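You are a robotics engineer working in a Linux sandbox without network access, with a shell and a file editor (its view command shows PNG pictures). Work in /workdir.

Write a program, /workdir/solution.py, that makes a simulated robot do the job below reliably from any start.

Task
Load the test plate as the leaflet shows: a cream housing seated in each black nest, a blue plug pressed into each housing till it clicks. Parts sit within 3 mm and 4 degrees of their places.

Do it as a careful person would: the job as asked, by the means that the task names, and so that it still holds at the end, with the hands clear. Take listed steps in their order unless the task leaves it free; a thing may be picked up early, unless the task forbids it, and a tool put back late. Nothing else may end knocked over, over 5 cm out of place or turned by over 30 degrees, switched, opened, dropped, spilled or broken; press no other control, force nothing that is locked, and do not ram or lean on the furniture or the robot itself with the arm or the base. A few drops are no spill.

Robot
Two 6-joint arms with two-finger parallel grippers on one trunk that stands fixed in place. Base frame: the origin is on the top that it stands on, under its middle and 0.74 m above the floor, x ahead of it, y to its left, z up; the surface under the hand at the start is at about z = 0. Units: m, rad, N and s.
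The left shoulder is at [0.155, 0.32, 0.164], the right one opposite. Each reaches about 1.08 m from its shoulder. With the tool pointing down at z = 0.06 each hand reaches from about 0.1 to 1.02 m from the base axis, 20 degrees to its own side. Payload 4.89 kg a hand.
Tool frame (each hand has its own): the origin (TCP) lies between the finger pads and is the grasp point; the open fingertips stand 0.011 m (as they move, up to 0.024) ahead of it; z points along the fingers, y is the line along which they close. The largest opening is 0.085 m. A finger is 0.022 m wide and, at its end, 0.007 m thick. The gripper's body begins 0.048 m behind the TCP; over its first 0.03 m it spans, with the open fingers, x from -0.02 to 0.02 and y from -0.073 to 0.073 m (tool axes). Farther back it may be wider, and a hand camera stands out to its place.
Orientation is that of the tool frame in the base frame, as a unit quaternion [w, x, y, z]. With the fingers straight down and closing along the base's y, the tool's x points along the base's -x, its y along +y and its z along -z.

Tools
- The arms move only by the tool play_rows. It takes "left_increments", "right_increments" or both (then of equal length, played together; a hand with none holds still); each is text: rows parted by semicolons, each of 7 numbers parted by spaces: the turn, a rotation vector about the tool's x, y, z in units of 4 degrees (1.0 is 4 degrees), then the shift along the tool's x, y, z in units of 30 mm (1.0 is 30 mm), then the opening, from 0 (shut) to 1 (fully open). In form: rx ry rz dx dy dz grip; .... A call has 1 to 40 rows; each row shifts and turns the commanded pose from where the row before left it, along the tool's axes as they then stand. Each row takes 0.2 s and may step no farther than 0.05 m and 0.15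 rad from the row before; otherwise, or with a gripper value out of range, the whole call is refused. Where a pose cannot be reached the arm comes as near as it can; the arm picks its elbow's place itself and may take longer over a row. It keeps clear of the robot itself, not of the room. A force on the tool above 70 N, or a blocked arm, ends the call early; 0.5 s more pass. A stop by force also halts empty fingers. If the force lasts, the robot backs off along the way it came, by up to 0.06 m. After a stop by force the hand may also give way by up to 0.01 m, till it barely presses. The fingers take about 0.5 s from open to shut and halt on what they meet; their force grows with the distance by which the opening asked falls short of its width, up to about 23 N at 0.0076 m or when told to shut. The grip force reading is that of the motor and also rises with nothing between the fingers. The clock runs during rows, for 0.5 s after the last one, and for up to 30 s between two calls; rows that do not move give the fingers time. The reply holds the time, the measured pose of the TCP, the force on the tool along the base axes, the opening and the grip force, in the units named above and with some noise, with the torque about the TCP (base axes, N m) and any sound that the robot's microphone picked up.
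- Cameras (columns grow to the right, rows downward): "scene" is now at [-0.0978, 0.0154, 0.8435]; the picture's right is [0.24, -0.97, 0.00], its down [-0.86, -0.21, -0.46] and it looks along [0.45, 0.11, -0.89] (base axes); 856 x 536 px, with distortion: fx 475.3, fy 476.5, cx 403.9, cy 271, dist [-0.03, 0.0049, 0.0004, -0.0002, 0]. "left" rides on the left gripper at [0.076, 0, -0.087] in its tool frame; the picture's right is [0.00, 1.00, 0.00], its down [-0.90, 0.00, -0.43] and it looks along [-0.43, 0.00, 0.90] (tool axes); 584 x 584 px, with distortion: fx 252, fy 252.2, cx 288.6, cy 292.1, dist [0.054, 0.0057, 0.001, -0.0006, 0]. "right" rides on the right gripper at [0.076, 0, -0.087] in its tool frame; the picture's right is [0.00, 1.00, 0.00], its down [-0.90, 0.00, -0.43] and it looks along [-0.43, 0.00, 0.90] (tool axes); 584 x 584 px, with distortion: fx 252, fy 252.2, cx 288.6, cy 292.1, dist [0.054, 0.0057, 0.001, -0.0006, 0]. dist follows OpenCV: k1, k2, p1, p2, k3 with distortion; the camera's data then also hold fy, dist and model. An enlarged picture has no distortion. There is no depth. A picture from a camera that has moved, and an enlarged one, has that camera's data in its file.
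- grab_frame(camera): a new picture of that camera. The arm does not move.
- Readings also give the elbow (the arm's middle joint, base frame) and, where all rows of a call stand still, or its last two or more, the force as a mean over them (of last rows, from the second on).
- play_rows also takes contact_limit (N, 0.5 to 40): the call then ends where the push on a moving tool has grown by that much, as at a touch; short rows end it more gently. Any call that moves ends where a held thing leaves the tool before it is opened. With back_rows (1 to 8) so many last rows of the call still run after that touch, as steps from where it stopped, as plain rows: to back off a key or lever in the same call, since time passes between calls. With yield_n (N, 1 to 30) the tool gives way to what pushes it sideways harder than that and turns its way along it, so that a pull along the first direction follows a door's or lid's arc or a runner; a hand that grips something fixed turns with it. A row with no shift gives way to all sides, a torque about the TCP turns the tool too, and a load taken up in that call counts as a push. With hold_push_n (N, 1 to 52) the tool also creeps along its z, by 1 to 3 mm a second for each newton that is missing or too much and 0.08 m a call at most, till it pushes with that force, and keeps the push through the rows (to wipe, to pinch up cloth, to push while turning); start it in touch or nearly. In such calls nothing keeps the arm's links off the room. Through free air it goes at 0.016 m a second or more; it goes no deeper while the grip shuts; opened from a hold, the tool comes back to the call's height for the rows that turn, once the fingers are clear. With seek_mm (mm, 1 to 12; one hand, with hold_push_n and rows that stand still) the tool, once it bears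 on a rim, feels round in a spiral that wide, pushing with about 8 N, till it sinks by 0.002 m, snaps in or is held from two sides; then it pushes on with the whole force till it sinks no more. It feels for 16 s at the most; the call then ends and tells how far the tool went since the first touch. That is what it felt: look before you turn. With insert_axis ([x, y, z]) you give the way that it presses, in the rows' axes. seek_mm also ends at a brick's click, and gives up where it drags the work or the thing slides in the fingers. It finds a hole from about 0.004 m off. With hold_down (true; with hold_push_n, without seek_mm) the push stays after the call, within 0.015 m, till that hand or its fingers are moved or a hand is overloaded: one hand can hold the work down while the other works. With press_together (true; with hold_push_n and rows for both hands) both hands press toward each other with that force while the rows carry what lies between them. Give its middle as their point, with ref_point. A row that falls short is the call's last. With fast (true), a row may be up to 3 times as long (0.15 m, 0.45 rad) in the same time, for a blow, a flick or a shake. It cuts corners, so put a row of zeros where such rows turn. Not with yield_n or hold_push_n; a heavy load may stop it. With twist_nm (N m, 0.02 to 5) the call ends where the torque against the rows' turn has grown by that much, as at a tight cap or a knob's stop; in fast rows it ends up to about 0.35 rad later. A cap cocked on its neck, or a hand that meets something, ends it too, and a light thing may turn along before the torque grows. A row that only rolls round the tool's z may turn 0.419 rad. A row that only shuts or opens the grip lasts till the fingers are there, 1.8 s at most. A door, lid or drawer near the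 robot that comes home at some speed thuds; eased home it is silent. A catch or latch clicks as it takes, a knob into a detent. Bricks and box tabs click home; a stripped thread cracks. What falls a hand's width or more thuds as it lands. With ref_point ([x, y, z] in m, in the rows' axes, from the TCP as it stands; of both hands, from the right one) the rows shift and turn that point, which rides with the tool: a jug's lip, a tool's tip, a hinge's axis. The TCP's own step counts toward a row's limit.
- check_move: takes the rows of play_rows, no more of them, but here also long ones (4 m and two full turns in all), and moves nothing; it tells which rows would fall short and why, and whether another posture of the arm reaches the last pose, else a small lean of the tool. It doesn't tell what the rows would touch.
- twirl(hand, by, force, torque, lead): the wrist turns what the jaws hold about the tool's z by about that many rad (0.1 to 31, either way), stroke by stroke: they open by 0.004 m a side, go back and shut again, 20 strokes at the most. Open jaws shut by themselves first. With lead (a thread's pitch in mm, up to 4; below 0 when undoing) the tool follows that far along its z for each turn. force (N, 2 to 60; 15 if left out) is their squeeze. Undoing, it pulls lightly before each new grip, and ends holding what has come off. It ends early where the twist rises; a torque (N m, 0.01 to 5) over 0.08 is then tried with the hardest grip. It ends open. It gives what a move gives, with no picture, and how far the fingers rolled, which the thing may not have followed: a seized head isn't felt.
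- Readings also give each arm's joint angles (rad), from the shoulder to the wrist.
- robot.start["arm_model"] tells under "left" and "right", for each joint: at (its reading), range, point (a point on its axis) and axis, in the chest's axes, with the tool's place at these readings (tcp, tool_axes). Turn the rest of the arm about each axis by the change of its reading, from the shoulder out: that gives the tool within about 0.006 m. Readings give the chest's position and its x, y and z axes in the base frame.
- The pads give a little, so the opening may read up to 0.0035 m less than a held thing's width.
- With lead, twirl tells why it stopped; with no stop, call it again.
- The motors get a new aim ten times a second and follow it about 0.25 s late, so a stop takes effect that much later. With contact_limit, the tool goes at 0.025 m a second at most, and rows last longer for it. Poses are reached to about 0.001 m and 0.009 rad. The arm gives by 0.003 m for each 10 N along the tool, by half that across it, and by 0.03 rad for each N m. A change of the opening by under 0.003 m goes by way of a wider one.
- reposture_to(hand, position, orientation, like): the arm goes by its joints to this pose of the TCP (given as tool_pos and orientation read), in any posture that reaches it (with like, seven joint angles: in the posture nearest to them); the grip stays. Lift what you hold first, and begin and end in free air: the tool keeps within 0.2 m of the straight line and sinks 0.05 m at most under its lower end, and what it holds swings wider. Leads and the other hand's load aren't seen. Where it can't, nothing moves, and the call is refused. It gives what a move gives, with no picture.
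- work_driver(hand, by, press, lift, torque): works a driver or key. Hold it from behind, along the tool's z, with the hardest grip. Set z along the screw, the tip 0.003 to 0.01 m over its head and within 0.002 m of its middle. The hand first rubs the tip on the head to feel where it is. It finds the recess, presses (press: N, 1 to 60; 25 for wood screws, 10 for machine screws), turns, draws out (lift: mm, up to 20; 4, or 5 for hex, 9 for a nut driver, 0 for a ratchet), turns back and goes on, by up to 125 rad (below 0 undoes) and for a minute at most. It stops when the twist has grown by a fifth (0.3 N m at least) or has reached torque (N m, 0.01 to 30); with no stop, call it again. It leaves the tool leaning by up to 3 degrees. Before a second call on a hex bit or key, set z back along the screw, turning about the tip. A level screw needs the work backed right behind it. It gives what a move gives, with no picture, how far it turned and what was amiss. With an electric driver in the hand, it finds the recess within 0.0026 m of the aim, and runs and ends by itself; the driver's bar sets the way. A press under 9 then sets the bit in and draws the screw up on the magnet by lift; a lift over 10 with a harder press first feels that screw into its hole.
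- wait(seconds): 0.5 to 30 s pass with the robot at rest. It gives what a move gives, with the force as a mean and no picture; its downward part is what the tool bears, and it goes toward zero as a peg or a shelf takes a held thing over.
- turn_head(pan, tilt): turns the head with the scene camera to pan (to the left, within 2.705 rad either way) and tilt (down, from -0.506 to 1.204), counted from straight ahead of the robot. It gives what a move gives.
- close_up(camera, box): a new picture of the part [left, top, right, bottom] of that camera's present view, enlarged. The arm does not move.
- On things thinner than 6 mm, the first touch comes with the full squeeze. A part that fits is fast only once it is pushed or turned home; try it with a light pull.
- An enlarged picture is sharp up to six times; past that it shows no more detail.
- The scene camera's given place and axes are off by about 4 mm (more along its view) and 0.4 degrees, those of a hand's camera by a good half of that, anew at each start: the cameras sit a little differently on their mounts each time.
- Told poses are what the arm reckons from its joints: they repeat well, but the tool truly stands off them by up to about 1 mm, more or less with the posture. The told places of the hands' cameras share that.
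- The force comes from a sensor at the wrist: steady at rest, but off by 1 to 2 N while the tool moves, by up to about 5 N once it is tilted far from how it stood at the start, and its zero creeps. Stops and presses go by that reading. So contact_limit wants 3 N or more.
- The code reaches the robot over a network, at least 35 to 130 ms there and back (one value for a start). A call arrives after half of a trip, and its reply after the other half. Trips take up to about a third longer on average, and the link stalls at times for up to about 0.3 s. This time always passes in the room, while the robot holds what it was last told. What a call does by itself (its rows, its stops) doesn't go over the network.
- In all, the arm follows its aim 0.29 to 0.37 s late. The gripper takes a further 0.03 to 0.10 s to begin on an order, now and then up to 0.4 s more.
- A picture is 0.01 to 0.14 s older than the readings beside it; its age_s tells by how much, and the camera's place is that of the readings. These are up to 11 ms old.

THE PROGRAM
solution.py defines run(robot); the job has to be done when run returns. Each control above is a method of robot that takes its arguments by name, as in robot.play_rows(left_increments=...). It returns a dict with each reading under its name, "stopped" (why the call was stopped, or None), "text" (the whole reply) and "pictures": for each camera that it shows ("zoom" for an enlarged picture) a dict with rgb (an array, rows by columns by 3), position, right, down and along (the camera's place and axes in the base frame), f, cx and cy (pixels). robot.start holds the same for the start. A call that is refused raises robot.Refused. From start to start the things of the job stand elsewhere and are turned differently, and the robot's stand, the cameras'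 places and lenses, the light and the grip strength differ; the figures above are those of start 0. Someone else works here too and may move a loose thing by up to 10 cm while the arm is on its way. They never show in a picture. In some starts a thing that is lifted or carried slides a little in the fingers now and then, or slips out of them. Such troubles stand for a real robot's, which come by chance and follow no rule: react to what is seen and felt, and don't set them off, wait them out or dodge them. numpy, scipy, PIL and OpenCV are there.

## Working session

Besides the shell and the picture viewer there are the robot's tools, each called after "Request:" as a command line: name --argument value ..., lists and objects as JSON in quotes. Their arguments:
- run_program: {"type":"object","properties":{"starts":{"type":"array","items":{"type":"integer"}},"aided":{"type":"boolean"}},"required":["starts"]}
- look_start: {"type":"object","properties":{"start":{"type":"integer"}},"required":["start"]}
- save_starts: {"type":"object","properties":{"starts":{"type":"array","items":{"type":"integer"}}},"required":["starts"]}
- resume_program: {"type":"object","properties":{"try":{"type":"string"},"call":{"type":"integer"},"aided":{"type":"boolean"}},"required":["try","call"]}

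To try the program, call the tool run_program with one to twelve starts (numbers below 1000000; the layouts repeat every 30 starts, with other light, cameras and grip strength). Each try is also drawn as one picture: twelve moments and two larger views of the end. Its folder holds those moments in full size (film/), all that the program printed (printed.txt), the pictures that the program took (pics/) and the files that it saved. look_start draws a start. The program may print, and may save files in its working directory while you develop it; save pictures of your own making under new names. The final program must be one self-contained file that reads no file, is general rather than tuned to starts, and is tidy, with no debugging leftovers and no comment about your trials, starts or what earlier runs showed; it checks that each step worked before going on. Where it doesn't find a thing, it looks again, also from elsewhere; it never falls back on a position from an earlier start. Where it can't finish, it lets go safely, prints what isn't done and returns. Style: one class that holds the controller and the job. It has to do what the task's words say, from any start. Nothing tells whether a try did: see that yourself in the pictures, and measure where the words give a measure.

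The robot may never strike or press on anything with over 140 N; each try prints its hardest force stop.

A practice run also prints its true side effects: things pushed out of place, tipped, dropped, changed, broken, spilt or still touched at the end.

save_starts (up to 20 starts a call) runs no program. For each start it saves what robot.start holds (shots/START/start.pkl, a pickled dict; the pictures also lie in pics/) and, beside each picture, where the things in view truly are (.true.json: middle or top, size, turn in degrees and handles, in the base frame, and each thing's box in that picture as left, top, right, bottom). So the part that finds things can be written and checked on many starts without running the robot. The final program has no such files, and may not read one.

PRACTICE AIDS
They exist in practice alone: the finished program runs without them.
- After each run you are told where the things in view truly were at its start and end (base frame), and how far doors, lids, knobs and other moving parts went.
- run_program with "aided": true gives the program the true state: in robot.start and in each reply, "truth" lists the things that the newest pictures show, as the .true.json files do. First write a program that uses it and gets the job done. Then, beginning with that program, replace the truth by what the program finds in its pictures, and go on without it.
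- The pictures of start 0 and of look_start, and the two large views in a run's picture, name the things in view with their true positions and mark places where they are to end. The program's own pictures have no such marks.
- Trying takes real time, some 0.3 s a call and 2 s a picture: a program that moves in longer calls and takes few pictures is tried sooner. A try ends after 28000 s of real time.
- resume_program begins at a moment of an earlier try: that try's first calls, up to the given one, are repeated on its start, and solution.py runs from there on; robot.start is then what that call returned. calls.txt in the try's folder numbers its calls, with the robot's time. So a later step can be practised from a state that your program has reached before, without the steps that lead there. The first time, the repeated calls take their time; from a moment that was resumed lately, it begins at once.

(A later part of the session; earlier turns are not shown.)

```bash
cd /workdir/dev; cat p4_see.py p5_fit.py
```

```text
# ---------------------------------------------------------------- pictures

MAT = np.array([-0.2, -0.1, 4.9])


def hues(rgb):
    """Red and blue against green, and brightness, each as a logarithm."""
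    tones = np.log(cv2.GaussianBlur(rgb.astype(np.float32), (0, 0), 0.7) + 8)
    return np.dstack([tones[..., 0] - tones[..., 1], tones[..., 2] - tones[..., 1], tones[..., 1]])


def mat_colour(rgb):
    """The green mat's hue and brightness in a picture; None if it shows too little mat."""
    pixels = hues(rgb).reshape(-1, 3)
    mat = ((pixels > (-0.35, -0.25, 4.3)) & (pixels < (-0.09, 0.04, 5.45))).all(1)
    return np.median(pixels[mat], axis=0) if mat.mean() > 0.04 else None


def ramp(values, zero, one):
    return np.clip((values - zero) / (one - zero), 0, 1).astype(np.float32)


def make_view(picture, mat):
    """A picture with its camera and its colour maps; clear is 1 where nothing is in the way.

    Where the picture is burnt out it tells no colour. The tones bring out edges in shade and in glare.
    """
    rgb = picture["rgb"]
    burnt, smooth = rgb.min(2) > 240, cv2.GaussianBlur(rgb.astype(np.float32), (0, 0), 0.8)
    red, blue, light = np.moveaxis(hues(rgb) - np.float32([*(mat[:2] - MAT[:2]), 0]), 2, 0)
    lit, grey = ramp(light, 3.2, 3.8), ramp(np.hypot(red, blue), 0.16, 0.09)
    yellow = -blue / np.interp(light, (4.2, 5.2, 5.42, 5.52), (0.27, 0.2, 0.15, 0.08))
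    cream = ramp(yellow, 0.3, 0.7) * ramp(blue, -0.52, -0.4) * ramp(np.abs(red - 0.04), 0.17, 0.1) * lit
    colours = {"cream": np.where(burnt, np.float32(0.6), cream),
               "blue": ramp(blue, 0.18, 0.36) * ramp(red, -0.05, -0.18),
               "mat": ramp(red, -0.07, -0.14) * ramp(blue, 0.12, 0.03) * lit,
               "black": ramp(light - mat[2], 0.15, -0.15) * grey,
               "white": ramp(light - mat[2], -0.1, 0.2) * grey}
    clear = np.zeros(light.shape, np.float32)
    clear[3:-3, 3:-3] = 1
    axes = Rotation.from_matrix(np.c_[picture["right"], picture["down"], picture["along"]]).as_matrix()
    return Record(eye=np.array(picture["position"]), axes=axes, dist=picture.get("dist"),
                  focal=np.array([picture["f"], picture.get("fy", picture["f"])]),
                  centre=np.array([picture["cx"], picture["cy"]]), colours=colours, clear=clear, things=[],
                  burnt=burnt, tones=np.log(smooth + 30) - np.log(275 - smooth) / 4)


def project(view, points):
    """Pixels of points (base frame) and their depths."""
    local = (points - view.eye) @ view.axes
    depth = np.maximum(local[..., 2:], 1e-3)
    flat = np.clip(local[..., :2] / depth, -3, 3)
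    if view.dist is not None:
        k1, k2, p1, p2, _ = view.dist
        x, y = flat[..., :1], flat[..., 1:]
        r2 = np.minimum(x * x + y * y, 4)
        flat = flat * (1 + k1 * r2 + k2 * r2 * r2) + np.concatenate(
            [2 * p1 * x * y + p2 * (r2 + 2 * x * x), p1 * (r2 + 2 * y * y) + 2 * p2 * x * y], -1)
    return flat * view.focal + view.centre, depth[..., 0]


def sample(image, pixels):
    """Picture values at a table of pixels; zero outside the picture."""
    return cv2.remap(image, np.clip(pixels, -9, 9999).astype(np.float32), None, cv2.INTER_LINEAR)


def fill(image, pixels, value):
    cv2.fillConvexPoly(image, cv2.convexHull(np.int32(pixels * 8)), value, cv2.LINE_8, 3)


def masked(view, solids):
    """The view without what some convex solids (tables of points) cover."""
    view = Record(**{**vars(view), "clear": view.clear.copy()})
    for points in solids:
        pixels, depth = project(view, points)
        if (depth > 0.01).sum() > 2:
            fill(view.clear, pixels[depth > 0.01], 0)
    return view


def among(view, things):
    """The view with the things known to be in it: pairs of a convex solid and the colours that it shows."""
    return Record(**{**vars(view), "things": things})


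def uncovered(view, point, colour="none"):
    """The view without the things that stand before a point, and without those that show a colour."""
    distance = length(point - view.eye) - 0.015
    return masked(view, [points for points, colours in view.things
                         if colour in colours or length(points.mean(0) - view.eye) < distance])


def solids_of(model, T):
    return [place(T, points) for points in model.corners]


def robot_solids(hand, tool, opening):
    """The arm and its gripper as convex solids that hide things in a picture."""
    ball = unit([p for p in block(*[(-1, 0, 1)] * 3) if any(p)])
    half, tip = opening / MM / 2, fingertip(opening) / MM
    pad = block((-11.5, 11.5), (half - 0.3, half + 8), (tip - 1, tip - 38)) + block((-8, 8), (half, half + 8), (tip + 1.5,))
    link = block((-20, 20), (half, half + 33), (tip - 43, tip - 54))
    parts = [pad + block((-8, 8), (half + 15,), (tip - 12, tip - 38)),
             link + block((-14, 14), (half + 3, half + 16), (tip - 32,)),
             link + block((-22, 22), (4, 76), (-62, -90))]
    parts = [np.multiply(part, (1, side, 1)) for part in parts for side in (1, -1)]
    parts.append(block((-21, 21), (-40, 40), (-55, -80)) + turned(2, (0, 0), (-72, 39), (-95, 40)))
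    limbs = forward(hand, solve(hand, tool))[1][0]
    return [place(tool, np.multiply(part, MM)) for part in parts] + [
        (np.linspace(a, b, 4)[:, None] + 1.25 * radius * ball).reshape(-1, 3)
        for (a, b), radius in zip(limbs, LIMB_RADII)]


# ---------------------------------------------------------------- finding things

def best_of(pairs):
    """The pair (thing, score) with the highest score."""
    return max(pairs, key=lambda pair: pair[1])


def better(known, other):
    """Of two pairs (thing, score), the known one unless the other scores clearly higher."""
    return other if other[1] > 1.15 * known[1] else known


def level_grid(low, high, cell, height):
    """Points of a level grid: rows along y, columns along x."""
    x, y = np.meshgrid(np.arange(low[0], high[0], cell), np.arange(low[1], high[1], cell))
    return np.dstack([x, y, np.full(x.shape, height)])


def colour_on(grid, view, colour):
    """The colour that a view shows at grid points (0 where hidden), and where it shows them."""
    pixels, depth = project(view, grid)
    clear = sample(view.clear, pixels) * (depth > 0.02)
    return sample(view.colours[colour], pixels) * clear, clear


def search(model, starts, views, colour, reach):
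    """Slides the model's outline from each start pose over the views, level and up to reach.

    Gives for each start the best pose and its match (1 if perfect).
    """
    middles = np.array([place(T, model.middle) for T in starts])
    centre, size = middles.mean(0), length(model.size)
    cell, rim = min(size / 60, 5 * MM), 11
    half = int(0.7 * size / cell) + rim // 2
    span = cell * (half + np.ceil(np.divide(reach, cell)) * np.ones(2))
    grid = level_grid(centre[:2] - span, centre[:2] + span + cell / 2, cell, centre[2])
    scores, seen = np.zeros((len(starts), *(np.array(grid.shape[:2]) - 2 * half)), np.float32), 0.0
    for view in views:
        shown, clear = colour_on(grid, view, colour)
        if clear.mean() < 0.1:
            continue
        seen += 1
        for score, T in zip(scores, starts):
            inside = np.zeros((2 * half + 1,) * 2, np.float32)
            for points in solids_of(model, T):
                cast = view.eye + (points - view.eye) * (view.eye[2] - centre[2]) / (view.eye[2] - points[:, 2:])
                fill(inside, (cast - centre)[:, :2] / cell + half, 1)
            ring = cv2.dilate(inside, np.ones((rim, rim))) - inside
            template = inside / max(inside.sum(), 1) - ring / max(ring.sum(), 1)
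            score += cv2.matchTemplate(shown - clear / 2, template, cv2.TM_CCORR)
    found = []
    for score, T in zip(scores, starts):
        row, column = np.unravel_index(score.argmax(), score.shape)
        found.append((shift(*grid[row + half, column + half] - centre) @ T, score.max() / max(seen, 1)))
    return found


def hidden(model, points, eye):
    """Which points lie behind the model, as seen from the eye (all in the model's frame)."""
    result = np.zeros(len(points), bool)
    for planes in model.planes:
        near = points @ planes[:, :3].T + planes[:, 3] + 0.25 * MM
        far = eye @ planes[:, :3].T + planes[:, 3] + 0.25 * MM
        with np.errstate(divide="ignore", invalid="ignore"):
            crossing = near / (near - far)
        enter = np.where(near > far, crossing, 0).max(1, initial=0)
        leave = np.where(near < far, crossing, 1).min(1, initial=1)
        result |= enter < leave
    return result


def visible_edges(model, T, view, outline_only):
    """Edge points that the view shows, each with the way across its edge (base frame)."""
    points, along, first, second, sharp = np.split(model.edges, (3, 6, 9, 12), axis=1)
    eye = place(inverse(T), view.eye)
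    facing = [(normal * (eye - points)).sum(1) > 0 for normal in (first, second)]
    keep = np.flatnonzero((facing[0] != facing[1]) | (facing[0] & (sharp[:, 0] > outline_only)))
    across = np.cross(along[keep], unit(eye - points[keep]))
    pixels, _ = project(view, place(T, points[keep]))
    usable = (sample(view.clear, pixels[None])[0] > 0.99) & (length(across) > 0.25)
    points, normals, across = points[keep[usable]], (first + second)[keep[usable]], unit(across[usable])
    across *= np.where((across * normals).sum(1) < 0, -1, 1)[:, None]
    seen = ~hidden(model, points, eye)
    if outline_only:
        seen[seen] = ~hidden(model, (points + 1.5 * MM * across)[seen], eye)
    return place(T, points[seen]), across[seen] @ T[:3, :3].T


def find_edges(model, T, view, reach, colour):
    """Searches across each visible edge of the model for the edge in the picture.

    With a colour, only the outline counts, where that colour ends. Gives the points, the ways
    across, how far off the picture's edges lie, how clear they are (0 to 1) and the pixel size.
    """
    points, across = visible_edges(model, T, view, colour is not None)
    if len(points) < 6:
        return points[:0], across[:0], *np.zeros((3, 0))
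    pixel = project(view, points)[1] / view.focal[0]
    step = max(0.7 * np.median(pixel), reach / 16)
    count = int(reach / step) + 4
    offsets = np.arange(-count, count + 1) * step
    pixels, _ = project(view, points[:, None] + offsets[:, None] * across[:, None])
    if colour:
        slope = ndimage.gaussian_filter1d(sample(view.colours[colour], pixels), 1.2, axis=1, order=1)
        strength = np.maximum(-slope, 0) / 0.12
    else:
        strength = length(ndimage.gaussian_filter1d(sample(view.tones, pixels), 1.0, axis=1, order=1)) / 0.035
    before, here, after = strength[:, :-2], strength[:, 1:-1], strength[:, 2:]
    clarity = here ** 2 / (1 + here ** 2) * ((here > before) & (here >= after))
    best = np.argmax(clarity * np.exp(-(offsets[1:-1] / max(reach, 2 * step)) ** 2), axis=1)
    before, here, after, clarity = (a[np.arange(len(best)), best] for a in (before, here, after, clarity))
    between = 0.5 * (before - after) / np.minimum(before - 2 * here + after, -1e-6)
    return points, across, offsets[1:-1][best] + step * np.clip(between, -1, 1), clarity, pixel


def fit(model, start, views, spread, reaches, colour=None, frame=np.eye(4)):
    """Moves the model from its start pose onto the edges in the views, once for each reach (mm).

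    spread is the doubt about the start (three turns, three shifts, on the frame's axes). With a
    colour, the long reaches go by its outline. Gives the pose and the share of edges that agree.
    """
    T, agreement, axes = start, 0.0, frame[:3, :3]
    for reach in np.multiply(reaches, MM):
        points, across, offsets, clarity, pixel = map(np.concatenate, zip(
            *(find_edges(model, T, view, reach, colour if reach > 4 * MM else None) for view in views)))
        if len(points) < 12:
            return T, 0.0
        middle = place(T, model.middle)
        effect = np.hstack([np.cross(points - middle, across) @ axes, across @ axes])
        moved = np.r_[rotation_of(T @ inverse(start)) @ axes, (middle - place(start, model.middle)) @ axes]
        stiffness = (max(reach, 2 * MM, 2 * np.median(pixel)) / np.asarray(spread)) ** 2
        change = np.zeros(6)
        for share in (1, 0.5, 0.33, 0.25, 0.25):
            error = (offsets - effect @ change) / np.maximum(reach * share, pixel / 2)
            weight = clarity / (1 + error ** 2) ** 2
            change = np.linalg.solve(effect.T * weight @ effect + np.diag(stiffness),
                                     effect.T * weight @ offsets - stiffness * moved)
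        T = shift(*middle + axes @ change[3:]) @ turn(*axes @ change[:3]) @ shift(*-middle) @ T
        error = (offsets - effect @ change) / np.maximum(max(reach / 2, 0.6 * MM), 0.7 * pixel)
        agreement = np.mean(np.minimum(2 * clarity, 1) * np.exp(-error ** 2))
    return T, agreement


WIDE = (12, 8, 5, 4, 3, 2, 2, 1.5, 1.2)
FINE = (4, 3, 2, 2, 1.5, 1.2, 1.2)


def find_mount(view, tool):
    """Where a hand's camera truly sits in the tool frame, by the open fingers, and how clearly they show."""
    def pads_from(start):
        return fit(PADS, start, [view], (0.001,) * 3 + (0.004,) * 3, (4, 3, 2, 1.5, 1, 0.7))

    T, _ = best_of(pads_from(tool @ shift(*np.multiply(start, MM)))
                   for start in block((-4, 0, 4), (-4, 0, 4), range(-12, 13, 4)))
    T, agreement = best_of(pads_from(T @ shift(z=along * MM)) for along in (-3, -1.5, 0, 1.5, 3))
    return Record(eye=(view.eye - T[:3, 3]) @ tool[:3, :3], agreement=agreement)


def shown_share(model, T, view):
    """How much of the model lies in the clear part of the view."""
    pixels, depth = project(view, place(T, model.points))
    return np.mean(sample(view.clear, pixels[None])[0] * (depth > 0.02))


def best_views(model, T, views, count, colour="none"):
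    """The views that show the model largest and most completely."""
    middle = place(T, model.middle)
    worth = [shown_share(model, T, uncovered(view, middle, colour)) ** 3 * np.sqrt(view.focal[0]) / length(view.eye - middle)
             for view in views]
    return [views[k] for k in np.argsort(worth)[::-1][:count]]


def lying(model, headings, *turns):
    """The model on the bench with its middle over the origin: in each turn, at so many headings."""
    return [turn(z=k * 2 * np.pi / headings) @ shift(*-place(T, model.middle)[:2], -place(T, model.points)[:, 2].min()) @ T
            for T in turns for k in range(headings)]


LOOSE = (0.15, 0.15, 0.2, 0.02, 0.02, 0.008)


def colour_shares(kind, T, view):
    """How much shows the kind's colour inside the outline of a part at T, and in a rim round it."""
    inside = np.zeros_like(view.clear)
    for points in solids_of(kind.model, T):
        fill(inside, project(view, points)[0], 1)
    rim = min(int(0.09 * length(kind.model.size) * view.focal[0] / length(view.eye - T[:3, 3])), 60)
    shares = []
    for area in (inside, cv2.dilate(inside, np.ones((2 * rim + 1,) * 2)) - inside):
        area = area * view.clear
        telling = area * ~view.burnt if kind.colour == "cream" else area
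        doubt = 0.1 * (area - telling).sum() + 1
        shares.append(((telling * view.colours[kind.colour]).sum() + doubt / 2) / (telling.sum() + doubt))
    return shares


def refit(kind, start, views):
    """The pose of a part that lies about at start, and its worth: how well its edges and colour fit (0 to 1)."""
    model, middle = kind.model, place(start, kind.model.middle)
    plain = [uncovered(view, middle, kind.colour) for view in views]
    edged = [uncovered(view, middle) for view in views]
    outlined, _ = fit(model, start, plain, LOOSE, (16, 12, 8, 6, 5), kind.colour)
    T, agreement = best_of(fit(model, T, edged, LOOSE, (6, *FINE)) for T in (outlined, start))
    twins = [points.mean(0) for points, colours in views[0].things if kind.colour in colours]
    if any(length(twin - place(T, model.middle)) < 0.45 * model.size.min() for twin in twins):
        return T, 0.0
    shown = np.array([shown_share(model, T, view) for view in plain])
    inside, round_it = np.transpose([colour_shares(kind, T, view) for view in plain])
    return T, agreement * np.mean(shown * (inside - round_it)) / np.sqrt(max(shown.mean(), 0.4))


def polish(model, T, view, spread, frame):
    """Tries the fit from poses that look much like T, tipped about the frame's y, while one agrees better."""
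    best = fit(model, T, [view], spread, FINE, None, frame)
    for _ in range(3):
        T, agreement = best
        middle, axis = place(T, model.middle), frame[:3, 1]
        ray = unit(middle - view.eye)
        starts = [shift(*middle + along * MM * ray + aside * MM * np.cross(ray, axis))
                  @ turn(*tip * axis) @ shift(*-middle) @ T
                  for along, aside, tip in block((-5, 0, 5), (0,), (-0.1, 0, 0.1)) + block((0,), (-4, 4), (0,))]
        best = best_of([best, *(fit(model, start, [view], spread, FINE, None, frame) for start in starts)])
        if best[1] < agreement + 0.02:
            break
    return best


GRIPPED = (0.02, 0.2, 0.02, 0.01, 0.002, 0.01)


def fit_in_hand(kind, start, view, tool):
    """The pose of a held part that may have slid and tipped between the pads, and how well it agrees."""
    model, middle, step = kind.model, place(start, kind.model.middle), kind.model.size[2] / 26
    starts = [shift(*middle + tool[:3, :3] @ (x * step, 0, z * step)) @ turn(*tip * tool[:3, 1]) @ shift(*-middle) @ start
              for x, z, tip in block((-3, -1, 1, 3), (-1, 1, 3, 5, 7), (-0.16, 0, 0.16))]
    starts += [start, fit(model, start, [view], GRIPPED, WIDE, kind.colour, tool)[0]]
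    fits = [fit(model, T, [view], GRIPPED, (6, 4, 3, 2, 1.5), None, tool) for T in starts]
    T, _ = best_of((T, agreement * np.sqrt(shown_share(model, T, view))) for T, agreement in fits)
    return polish(model, T, view, GRIPPED, tool)


def identify(kind, rests, spot, levels, views, reach, top=None):
    """The pose in which a part lies about a spot, in one of the rests on one of the levels, and its worth.

    Poses are favoured in which the part's top points the way expected, if one is given.
    """
    def liking(pair):
        return pair[1] * (1 if top is None or pair[0][:3, 2] @ top > 0.9 else 0.85)

    views = best_views(kind.model, shift(*spot - kind.core * UP), views, 3, kind.colour)
    sight, found = spot - views[0].eye, []
    for level in levels:
        middle = spot + sight * (level + kind.core - spot[2]) / sight[2]
        plain = [uncovered(view, middle, kind.colour) for view in views]
        found += search(kind.model, shift(*middle[:2], level) @ rests, plain, kind.colour, reach)
    found.sort(key=liking, reverse=True)
    tried, results = [], [(found[0][0], 0.0)]
    for start, match in found:
        if match < max(0.13, 0.6 * found[0][1]) or len(tried) > 7 * len(levels) + len(rests) / 60:
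            break
        if all(apart(start, other)[1] > 0.45 or abs(start - other)[2, 3] > 0.01 for other in tried):
            tried.append(start)
            results.append(refit(kind, start, views[:2]))
    return max(results, key=liking)


CELL = 4 * MM
BENCH = level_grid((-0.24, -0.5), (0.84, 1.12), CELL, 0.0)


def likely_spots(kind, views, allowed, level):
    """Allowed places on a level where the views agree on a patch of the kind's colour, each with its score."""
    grid = BENCH + UP * (level + kind.core)
    shown, clear = np.sum([colour_on(grid, view, kind.colour) for view in views], 0)
    share = shown / (clear + 0.3)
    width = kind.model.size.min() / CELL
    score = ndimage.gaussian_filter(share, 0.25 * width) - ndimage.gaussian_filter(share, 2 * width)
    peaks = (score == ndimage.maximum_filter(score, int(1.5 * width))) & (score > 0.15) & allowed
    return list(zip(grid[peaks], score[peaks]))


LEVEL = (1e-4, 1e-4, 0.05, 0.01, 0.01, 1e-5)


def find_plate(views):
    """The plate's pose and how well it fits, by its three black nests."""
    starts = [shift(0.35, 0.3) @ turn(z=yaw) for yaw in np.arange(-40, 41, 4) * DEGREE]
    start, match = best_of(search(NEST_TOPS, starts, views, "black", (0.3, 0.6)))
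    views = best_views(PLATE, start, views, 2)
    T, agreement = best_of(fit(PLATE, start @ shift(x * MM) @ turn(z=yaw * DEGREE), views, LEVEL, (10, 8, 6, 4, 3, 3, 2))
                           for x, yaw in itertools.product((-8, 0, 8), (-4, 0, 4)))
    return T, agreement * (match > 0.15)


def find_leaflet(views, plate):
    """The pose of the leaflet behind the plate and how well it fits."""
    starts = [shift(*plate[:2, 3] + (0.17, 0)) @ turn(z=yaw) for yaw in np.arange(-24, 25, 3) * DEGREE]
    start, _ = best_of(search(BOARD_FOOT, starts, views, "white", (0.11, 0.25)))
    views = best_views(BOARD, start, views, 4)
    return best_of(fit(BOARD, start @ shift(y=aside), views, (0.002, 0.002, 0.1, 0.02, 0.03, 0.001),
                       (30, 20, 12, 8, 5, 4), "white") for aside in np.arange(-3, 4) * 0.03)
```

```bash
cd /workdir/dev; cat p6_kind.py p7_plan.py; cat tap.py mk.sh
```

```text
# ---------------------------------------------------------------- the two kinds of part

QUARTER = np.pi / 2
ON_SIDE = [turn(x=QUARTER), turn(x=-QUARTER)]


def pinch(point, frame, width, cost, spare=27.0, inset=8.0, aside=0.0):
    """A grasp along the frame's -z, closing along its y, on a point inset from the fingertips (mm)."""
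    tool = shift(*np.multiply(point, MM)) @ frame @ DOWN @ shift(aside * MM, 0, inset * MM - fingertip(width * MM))
    return Record(tool=tool, width=width * MM, opening=min((width + spare) * MM, WIDEST), cost=cost)


def fits_round(grasp, model):
    """Whether the gripper has room round the part, both open and shut."""
    def gap(opening):
        balls = gripper_balls(opening)
        return room_gaps(place(grasp.tool, balls[:, :3]), balls[:, 3], [solid(model.boxes)]).min()
    return gap(grasp.opening) > 2 * MM and gap(grasp.width) > -2.5 * MM


def housing_grasps():
    """Across the flat sides from any way round, and on the slab under the tube for one on its side.

    For narrow places there are grasps from above all along the housing, with the hand only just open.
    """
    sides = [(6, 42), (-8, 42), (20, 42), (6, 52), (-12, 54), (30, 52), (36, 40), (10, 26), (-35, 26), (-50, 26)]
    for pitch, flip in itertools.product(np.arange(24) * 15 * DEGREE, (0, np.pi)):
        frame = turn(y=pitch) @ turn(z=flip)
        across = [pinch((x, 0, z), frame, 51, np.hypot(x - 6, z - 42) / 60) for x, z in sides]
        along = [pinch((x, 0, 23.5), turn(x=QUARTER) @ frame, 18.5, 0.5, 9, 2) for x in range(-36, -61, -4)]
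        yield from [grasp for grasp in across if fits_round(grasp, HOUSING)][:3]
        yield from [grasp for grasp in along if fits_round(grasp, HOUSING)][:1]
    for x, flip in itertools.product(np.arange(-58, 67, 4), (0, np.pi)):
        z, width = (33, 51) if x < -20 else (48, 51) if x < 48 else (80, 30 if x < 56 else 26)
        grasp = pinch((x, 0, z), turn(z=flip), width, 0.6 + abs(x - 6) / 60, 12)
        if fits_round(grasp, HOUSING):
            yield grasp


def plug_grasps():
    """On the knob with the pads above the flange; for one that has toppled on the rim, end to end or aslant."""
    for pitch in np.arange(-5, 6) * 11 * DEGREE:
        aside = 8 * np.sin(pitch)
        inset = (7.5 - (11 - abs(aside)) * abs(np.sin(pitch))) / np.cos(pitch)
        yield pinch((0, 0, 20.5), turn(y=pitch), 18, 0, 27, inset, aside)
    for pitch in np.arange(4, 21) * 15 * DEGREE:
        yield pinch((0, 0, 8.75), turn(y=pitch), 29, 0.5, 20, 4)
    for side in ON_SIDE:
        yield pinch((0, 0, 13), side, 26, 0.6, 20, 5)
    for side, pitch in itertools.product((1, -1), np.arange(12) * 30 * DEGREE):
        yield pinch((0, 0, 12.2), turn(x=side * QUARTER / 2) @ turn(y=pitch), 30, 1.2, 16, 6)


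def carried(balls, T):
    return np.c_[place(T, balls[:, :3]), balls[:, 3]]


def grasp_table(grasps, balls, spins):
    """The grasps as tables, repeated for each spin about z that leaves the part the same."""
    grasps = [Record(**{**vars(grasp), "tool": turn(z=spin * 2 * np.pi / spins) @ grasp.tool})
              for spin, grasp in itertools.product(range(spins), grasps)]
    return Record(
        spins=spins, **{name: np.array([vars(grasp)[name] for grasp in grasps]) for name in vars(grasps[0])},
        open=np.array([gripper_balls(grasp.opening) for grasp in grasps]),
        shut=np.array([gripper_balls(grasp.width) for grasp in grasps]),
        loaded=np.array([np.vstack([gripper_balls(grasp.width), carried(balls, inverse(grasp.tool))])
                         for grasp in grasps]))


def tipped(*degrees):
    return [turn(y=angle * DEGREE) for angle in degrees]


def every_way_up(count):
    """Turns that bring evenly spread sides of a thing to the top."""
    return [turn(y=np.arccos(1 - (2 * k + 1) / count)) @ turn(z=2.4 * k) for k in range(count)]


HOUSING_BALLS = np.array(block((-50, -17, 17, 50), (0,), (25, 52, 80))) @ np.eye(3, 4) * MM + (0, 0, 0, 0.026)
PLUG_BALLS = np.array([(0, 0, 13, 15)]) * MM

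# rests: how a part may lie on level ground; tumbles: how else it may lie, leaning on something.
# stands: how it may be put down on the bench, the most useful first.
HOUSINGS = Record(
    name="housing", model=HOUSING, colour="cream", core=0.035, reach=0.047, hover=0.1, backing=0.015, leeway=4.5 * MM,
    cover=0.65, balls=HOUSING_BALLS,
    boxes=np.array([[(-70.5, -26, 0), (46, 26, 67)], [(-73.5, -19, 51), (-27, 19, 89.5)],
                    [(-27, -14.5, 66), (10, 14.5, 80.6)], [(11.3, -15, 66), (47, 15, 86)],
                    [(46, -18, 11), (73.5, 18, 67)], [(46, -13, 66), (73.5, 13, 93)],
                    [(38, 6, 85), (53, 12, 104.5)]]) * MM,
    grasps=grasp_table(housing_grasps(), HOUSING_BALLS, 1),
    rests=lying(HOUSING, 24, *tipped(0, 90, -90, 180), *ON_SIDE), tumbles=lying(HOUSING, 18, *every_way_up(100)),
    stands=[lying(HOUSING, 8, *turns) for turns in (tipped(0, -10.5), tipped(90), ON_SIDE)])
PLUGS = Record(
    name="plug", model=PLUG, colour="blue", core=0.012, reach=0.02, hover=0.08, backing=0.0, leeway=6 * MM,
    cover=0.35, balls=PLUG_BALLS, boxes=PLUG.boxes, grasps=grasp_table(plug_grasps(), PLUG_BALLS, 16),
    rests=lying(PLUG, 1, *tipped(0, 180)) + lying(PLUG, 16, *tipped(57, 110)),
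    tumbles=lying(PLUG, 16, *tipped(25, 45, 70, 90, 125, 150)),
    stands=[lying(PLUG, 8 if tilt else 1, *tipped(tilt)) for tilt in (0, 57, 110, 135)])

# Where a housing sits on the plate, and a plug in its housing.
SEATS = [shift(-19.5 * MM, y * MM, 31 * MM) @ turn(z=np.pi) for y in NEST_Y]
PORT = shift(-4.9 * MM, 0, 72.5 * MM)


# ---------------------------------------------------------------- planning

def floor(height):
    return solid([[(-2, -2, -1), (2, 2, height)]])


def obstacles_of(parts):
    return [solid(part.kind.boxes, part.pose, part.margin) for part in parts]


def new_part(kind, T, margin=0.0):
    """margin: how far off the pose may be; doubts: added to the cost of grasps that have failed."""
    return Record(kind=kind, pose=T, margin=margin, nest=None, clicked=False, handled=0,
                  doubts=dict.fromkeys(SIDE, 0.0))


def middle_of(part):
    return place(part.pose, part.kind.model.middle)


def fixtures_of(plate, leaflet, wall):
    """The plate, the leaflet, the walls ahead and to the right, and the next work place with its own leaflet."""
    border = plate[1, 3] - 0.38
    return [solid(PLATE.boxes, plate),
            solid([[(-0.004, -0.22, 0), (0.01, 0.22, 0.308)]], leaflet @ turn(y=np.arctan2(150, 264)), 0.004),
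            solid([[(wall, -2, 0), (2, 2, 2)], [(-2, -2, 0), (2, border - 0.73, 2)],
                   [(plate[0, 3] - 0.14, -2, 0), (2, border, 0.14)], [(wall - 0.25, -2, 0), (2, border, 0.28)]])]


def parkings(hand, swing, obstacles):
    """Upright postures out of the other arm's way: as the arm stands, then swung to either side."""
    low, high = free_swings(hand, swing, obstacles)
    others = np.clip([-0.8, -1.6, 0.6, 2.4], min(low + 0.04, swing), max(high - 0.04, swing))
    return [hanging(hand, s, 0.27, 0.62) for s in [swing, *(s for s in dict.fromkeys(others) if abs(s - swing) > 0.1)]]


def access(hand, kind, T, obstacles, swings, wanted=True):
    """What each wanted grasp costs this arm on a part at T (infinite where it fails), with its postures.

    The open hand has to get in and out along its own axis, and the part has to come up, either
    straight or back along the hand.
    """
    grasps = kind.grasps
    tools = T @ grasps.tool
    lean = angle_between(tools[:, :3, 2], -UP)

    def tested(cost, poses, balls, room):
        alive = np.flatnonzero(np.isfinite(cost))
        joints, cost = solve(hand, poses[alive]), cost.copy()
        joints[(joints[:, 0] < swings[0]) | (joints[:, 0] > swings[1])] = np.nan
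        gaps = clearance(hand, joints, balls[alive], room)
        cost[alive] += np.where(gaps > 2 * MM, 0.1 * ramp(gaps, 0.025, 0) ** 2, np.inf)
        return cost

    joints = np.nan_to_num(solve(hand, tools))
    strain = np.maximum(0.25 - np.minimum(joints - JOINT_LOW, JOINT_HIGH - joints), 0).sum(1)
    cost = np.where(wanted & (lean < 63 * DEGREE), 1.2 * lean ** 2 + 0.4 * lean + 2 * strain, np.inf)
    cost = tested(cost, tools, grasps.shut, obstacles + [floor(0)])
    cost = tested(cost, tools, grasps.shut[:, -1:], [solid(kind.boxes, T)])
    for back in np.linspace(0, kind.hover, 4):
        cost = tested(cost, tools @ shift(z=-back), grasps.open, obstacles + [floor(0)])
    cost = tested(cost, shift(z=0.025) @ tools, grasps.shut, obstacles)
    raised = shift(z=0.025) @ T @ shift(x=kind.backing) @ grasps.tool
    lifts = np.array([shift(z=0.03) @ raised, raised @ shift(z=-0.04), shift(z=0.11) @ tools])
    costs = np.array([tested(cost + 0.1 * number, lift, grasps.loaded, obstacles + [floor(0.02)])
                      for number, lift in enumerate(lifts)])
    return Record(cost=costs.min(0), joints=joints, lifts=lifts[costs.argmin(0), np.arange(len(tools))])


def plan_looks(point, eyes, obstacles, postures, random):
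    """For each hand a posture from which its camera sees a point from near, and a parking for the other arm.

    It keeps away from the eyes: the places from which the point has been seen before.
    """
    target = np.array([0.04, 0, 0.22])
    sight = np.linspace(CAMERA[:3, 3], target, 12)[4:8]
    balls = np.vstack([gripper_balls(WIDEST), np.c_[sight, [0.01] * len(sight)]])
    eighths = np.arange(8) * np.pi / 4
    tools = np.array([shift(*point) @ turn(z=way) @ turn(y=lean) @ turn(z=roll) @ DOWN @ shift(*-target)
                      for lean in (0.1, 0.35, 0.65) for way in eighths for roll in eighths])
    looks = []
    for hand, other in OTHER.items():
        joints = solve(hand, tools)
        low, high = free_swings(hand, postures[hand][0], obstacles)
        joints[(joints[:, 0] < low) | (joints[:, 0] > high)] = np.nan
        costs = angle_between(tools[:, :3, 2], -UP) + 0.15 * length(joints - postures[hand])
        costs += 0.3 * random.random(len(costs))
        for eye in eyes:
            costs += ramp(length((tools @ CAMERA)[:, :3, 3] - eye), 0.15, 0)
        for parking in parkings(other, postures[other][0], obstacles):
            free = np.flatnonzero(clearance(hand, joints, balls, obstacles + arm_rods(other, parking)) > 0.015)
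            if len(free):
                best = free[costs[free].argmin()]
                looks.append(Record(hand=hand, cost=costs[best], postures={hand: joints[best], other: parking}))
                break
    return looks


def plan_moves(part, goals, obstacles, postures, hands=SIDE, favoured=-1):
    """Ways to bring a part to one of the goal poses, the cheapest first.

    The obstacles leave the part out; postures tells how both arms stand. A plug may be taken at
    one spin and left at another. The favoured grasp is kept unless another is much better.
    """
    kind, moves = part.kind, []
    own = obstacles_of([part])
    eyes = (part.pose @ kind.grasps.tool @ shift(z=-kind.hover) @ CAMERA)[:, :3, 3]
    hidden_there = room_gaps(np.linspace(eyes, middle_of(part), 14)[:-1], 6 * MM, obstacles).min(0) < 0
    liking = kind.grasps.cost + 0.4 * hidden_there - 0.25 * (np.arange(len(eyes)) == favoured)

    def by_spin(table):
        return table.reshape(kind.grasps.spins, -1, *table.shape[1:])

    for hand in hands:
        other, present = OTHER[hand], postures[hand]
        before, after = (free_swings(hand, present[0], room) for room in (obstacles + own, obstacles))
        for number, parking in enumerate(parkings(other, postures[other][0], obstacles + own)):
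            room = obstacles + arm_rods(other, parking)
            take = access(hand, kind, part.pose, room, before)
            outset = by_spin(take.cost + liking + part.doubts[hand] + 0.05 * length(take.joints - present))
            wanted = np.tile(np.isfinite(outset).any(0), kind.grasps.spins)
            for goal in goals if wanted.any() else []:
                leave = access(hand, kind, goal, room, after, wanted)
                costs = outset[:, None] + by_spin(leave.cost) + 0.15 * (number > 0)
                costs += 0.08 * length(by_spin(take.joints)[:, None] - by_spin(leave.joints))
                *spins, grasp = np.unravel_index(costs.argmin(), costs.shape)
                first, second = np.multiply(spins, costs.shape[2]) + grasp
                if np.isfinite(costs.min()):
                    moves.append(Record(
                        part=part, goal=goal, nest=None, hand=hand, cost=costs.min(), first=first, second=second,
                        lift=take.lifts[first], hover=leave.lifts[second],
                        postures={hand: leave.joints[second], other: parking}))
            if any(move.hand == hand and move.cost < 0.9 for move in moves):
                break
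    return sorted(moves, key=lambda move: move.cost)




# ---- development tap (not part of the final program)
import pickle, time, traceback


class Tap:
    def __init__(s, robot):
        s.r, s.start, s.Refused, s.log, s.truth = robot, robot.start, robot.Refused, [], {}
        s.keep('start', {}, robot.start)

    def keep(s, name, args, reply):
        r = dict(reply)
        if r.get('pictures'):
            r['pictures'] = {c: {**p, 'rgb': cv2.imencode('.png', p['rgb'], [cv2.IMWRITE_PNG_COMPRESSION, 1])[1]} for c, p in r['pictures'].items()}
        s.log.append((name, args, r))
        if reply.get('truth'): s.truth = reply['truth']

    def __getattr__(s, name):
        def call(**args):
            if time.process_time() > 1500: raise TimeoutError('dev cap')
            reply = getattr(s.r, name)(**args)
            s.keep(name, args, reply)
            return reply
        return call


def mm(v): return np.round(np.asarray(v) * 1000, 1).tolist()


class Dev(PlateLoader):
    notes = []

    def note(s, *a):
        s.notes.append(f"[{len(s.robot.log) - 1} t{s.reading['t']:.0f}] " + ' '.join(map(str, a)))

    def true_of(s, part):
        tr = s.robot.truth
        tr = tr.get('things', []) if isinstance(tr, dict) else tr
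        c = place(part.pose, part.kind.model.middle)
        t = [t for t in tr if part.kind.name in t['name']]
        est = f"{part.kind.name}{mm(c)} y{heading(part.pose) / DEGREE:.1f} t{angle_between(part.pose[:3, 2], UP) / DEGREE:.1f}"
        if not t: return est
        t = min(t, key=lambda t: length(c - t['centre']))
        return est + f" | err{mm(c - t['centre'])} y{t['yaw']} t{t['tilt']}"

    def map_bench(s, views):
        ok = super().map_bench(views)
        s.note('plate', mm(s.plate[:3, 3]), round(heading(s.plate) / DEGREE, 1), ok, 'leaflet', mm(s.fixtures[1].pose[:3, 3]) if len(s.fixtures) > 1 else None)
        s.note('mounts', {h: (mm(CAMERA[:3, 3] - m.eye), float(round(m.agreement, 2))) for h, m in s.mounts.items()})
        return ok

    def find_parts(s, views, *k):
        n = list(s.parts); IDENT.clear()
        super().find_parts(views, *k)
        s.note('identify', IDENT)
        for p in s.parts:
            if not any(p is q for q in n): s.note('found', s.true_of(p))

    def locate(s, *a):
        WORTHS.clear()
        try: return super().locate(*a)
        finally: s.worths.append((WORTHS[:1], sorted(WORTHS[1:])[::-1][:3]))

    def find_again(s, part, view):
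        s.worths = []
        try: super().find_again(part, view)
        finally: s.note('again', s.true_of(part), *s.worths)

    def measure_held(s, view, **k):
        AGREE.clear(); before = s.held.pose
        try: super().measure_held(view, **k)
        finally: s.note('held', s.true_of(s.held.part), max(AGREE), 'moved', mm((s.held.pose - before)[:3, 3]), np.round(rotation_of(s.held.pose @ inverse(before)) / DEGREE, 1))

    def measure_plate(s, view):
        AGREE.clear()
        try: super().measure_plate(view)
        finally: s.note('plate', mm(s.plate[:2, 3]), round(heading(s.plate) / DEGREE, 2), AGREE)

    def is_in_place(s, h, view):
        try: return super().is_in_place(h, view)
        finally: s.note('place', s.true_of(h), AGREE[-1:], round(float(colour_shares(h.kind, h.pose, s.clear_for(view, h))[0]), 2))

    def choose_move(s):
        t = time.process_time(); m = super().choose_move()
        if m is None: s.note('NO MOVE')
        else:
            G = m.part.pose @ m.part.kind.grasps.tool[m.first]
            s.note('MOVE', m.hand, m.part.kind.name, mm(m.part.pose[:2, 3]), '>', m.nest, mm(m.goal[:2, 3]), f"cost {m.cost:.2f} lean {angle_between(G[:3, 2], -UP) / DEGREE:.0f} g{m.first} {time.process_time() - t:.1f}s")
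        return m

    drop = None

    def travel(s, hand, goal):
        if s.held and DROPS:
            if s.drop is None:
                s.rng = np.random.default_rng(int(1e4 * abs(sum(s.robot.start['right_tool_pos']))) + DROPS[0])
                s.drop = {k: 0 for k in DROPS[1]}; s.carries = {'housing': 0, 'plug': 0}
                s.plan = [(k, s.rng.integers(1, 4)) for k in DROPS[1]]
            k = s.held.part.kind.name; s.carries[k] += 1
            if (k, s.carries[k]) in s.plan: s.dropping = True
        return super().travel(hand, goal)

    dropping = False

    def play(s, hand, poses, **g):
        if s.dropping:
            s.dropping = False
            k = max(1, int(s.rng.uniform(0.1, 0.97) * len(poses)))
            P = np.array([s.tool(hand), *poses[:k + 2], *[poses[:k + 2][-1]] * 5])[:41]
            st = inverse(P[:-1]) @ P[1:]
            grip = [0] * min(k, 33) + [min(1, s.opening(hand) / WIDEST + 0.3)] * 4 + [0] * 40
            rows = np.c_[rotation_of(st) / (4 * DEGREE), st[:, :3, 3] / 0.03, grip[:len(st)]]
            s.reading = s.robot.play_rows(**{hand + '_increments': '; '.join(' '.join(f'{v:.5f}' for v in r) for r in rows)})
            s.note('INJECTED DROP', mm(poses[k - 1][:3, 3]))
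            poses = [s.tool(hand)] * 3
        try:
            return super().play(hand, poses, **g)
        except RuntimeError as e:
            s.note('PLAY', e, mm(s.tool(hand)[:3, 3]), s.reading[hand + '_ft_force']); raise
        finally:
            heard = [l for l in s.reading['text'].split('\n') if 'heard' in l or 'leant' in l]
            if len(poses) and (heard or (g and s.reading['stopped'])):
                s.note('  stop' if s.reading['stopped'] else '  ran', 'left', mm((s.tool(hand) - poses[-1])[:3, 3]), s.reading[hand + '_ft_force'], heard, list(g))

    def set_grip(s, hand, opening):
        super().set_grip(hand, opening)
        if opening == 0: s.note('  grip', s.opening(hand))

    def recover(s, *a):
        s.note('RECOVER', traceback.format_exc().strip().split('\n')[-1])
        return super().recover(*a)


DROPS = None
WORTHS, AGREE, IDENT = [], [], []
_refit, _fit, _identify = refit, fit, identify


def refit(*a):
    r = _refit(*a); WORTHS.append(round(float(r[1]), 2)); return r


def identify(*a):
    r = _identify(*a); IDENT.append(round(float(r[1]), 2)); return r


def fit(*a, **k):
    r = _fit(*a, **k); AGREE.append(round(float(r[1]), 2)); return r


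PLATE_AT = (0.355, 0.064)


def run(robot):
    if robot.start['t'] > 1:
        globals()['find_plate'] = lambda views: (shift(*PLATE_AT), 0.9)
    tap = Tap(robot)
    job = Dev(tap)
    try:
        job.work()
    except Exception:
        job.note(traceback.format_exc()); print(traceback.format_exc()[-300:])
    finally:
        open('notes.txt', 'w').write('\n'.join(job.notes) + '\n')
        pickle.dump(tap.log, open('tap.pkl', 'wb'))
cd /workdir/dev
cat p1_pose.py p2_shape.py p3_arm.py p4_see.py p5_fit.py p6_kind.py p7_plan.py > core.py
cat core.py p9_job.py > final.py
cat final.py tap.py > ../solution.py
```

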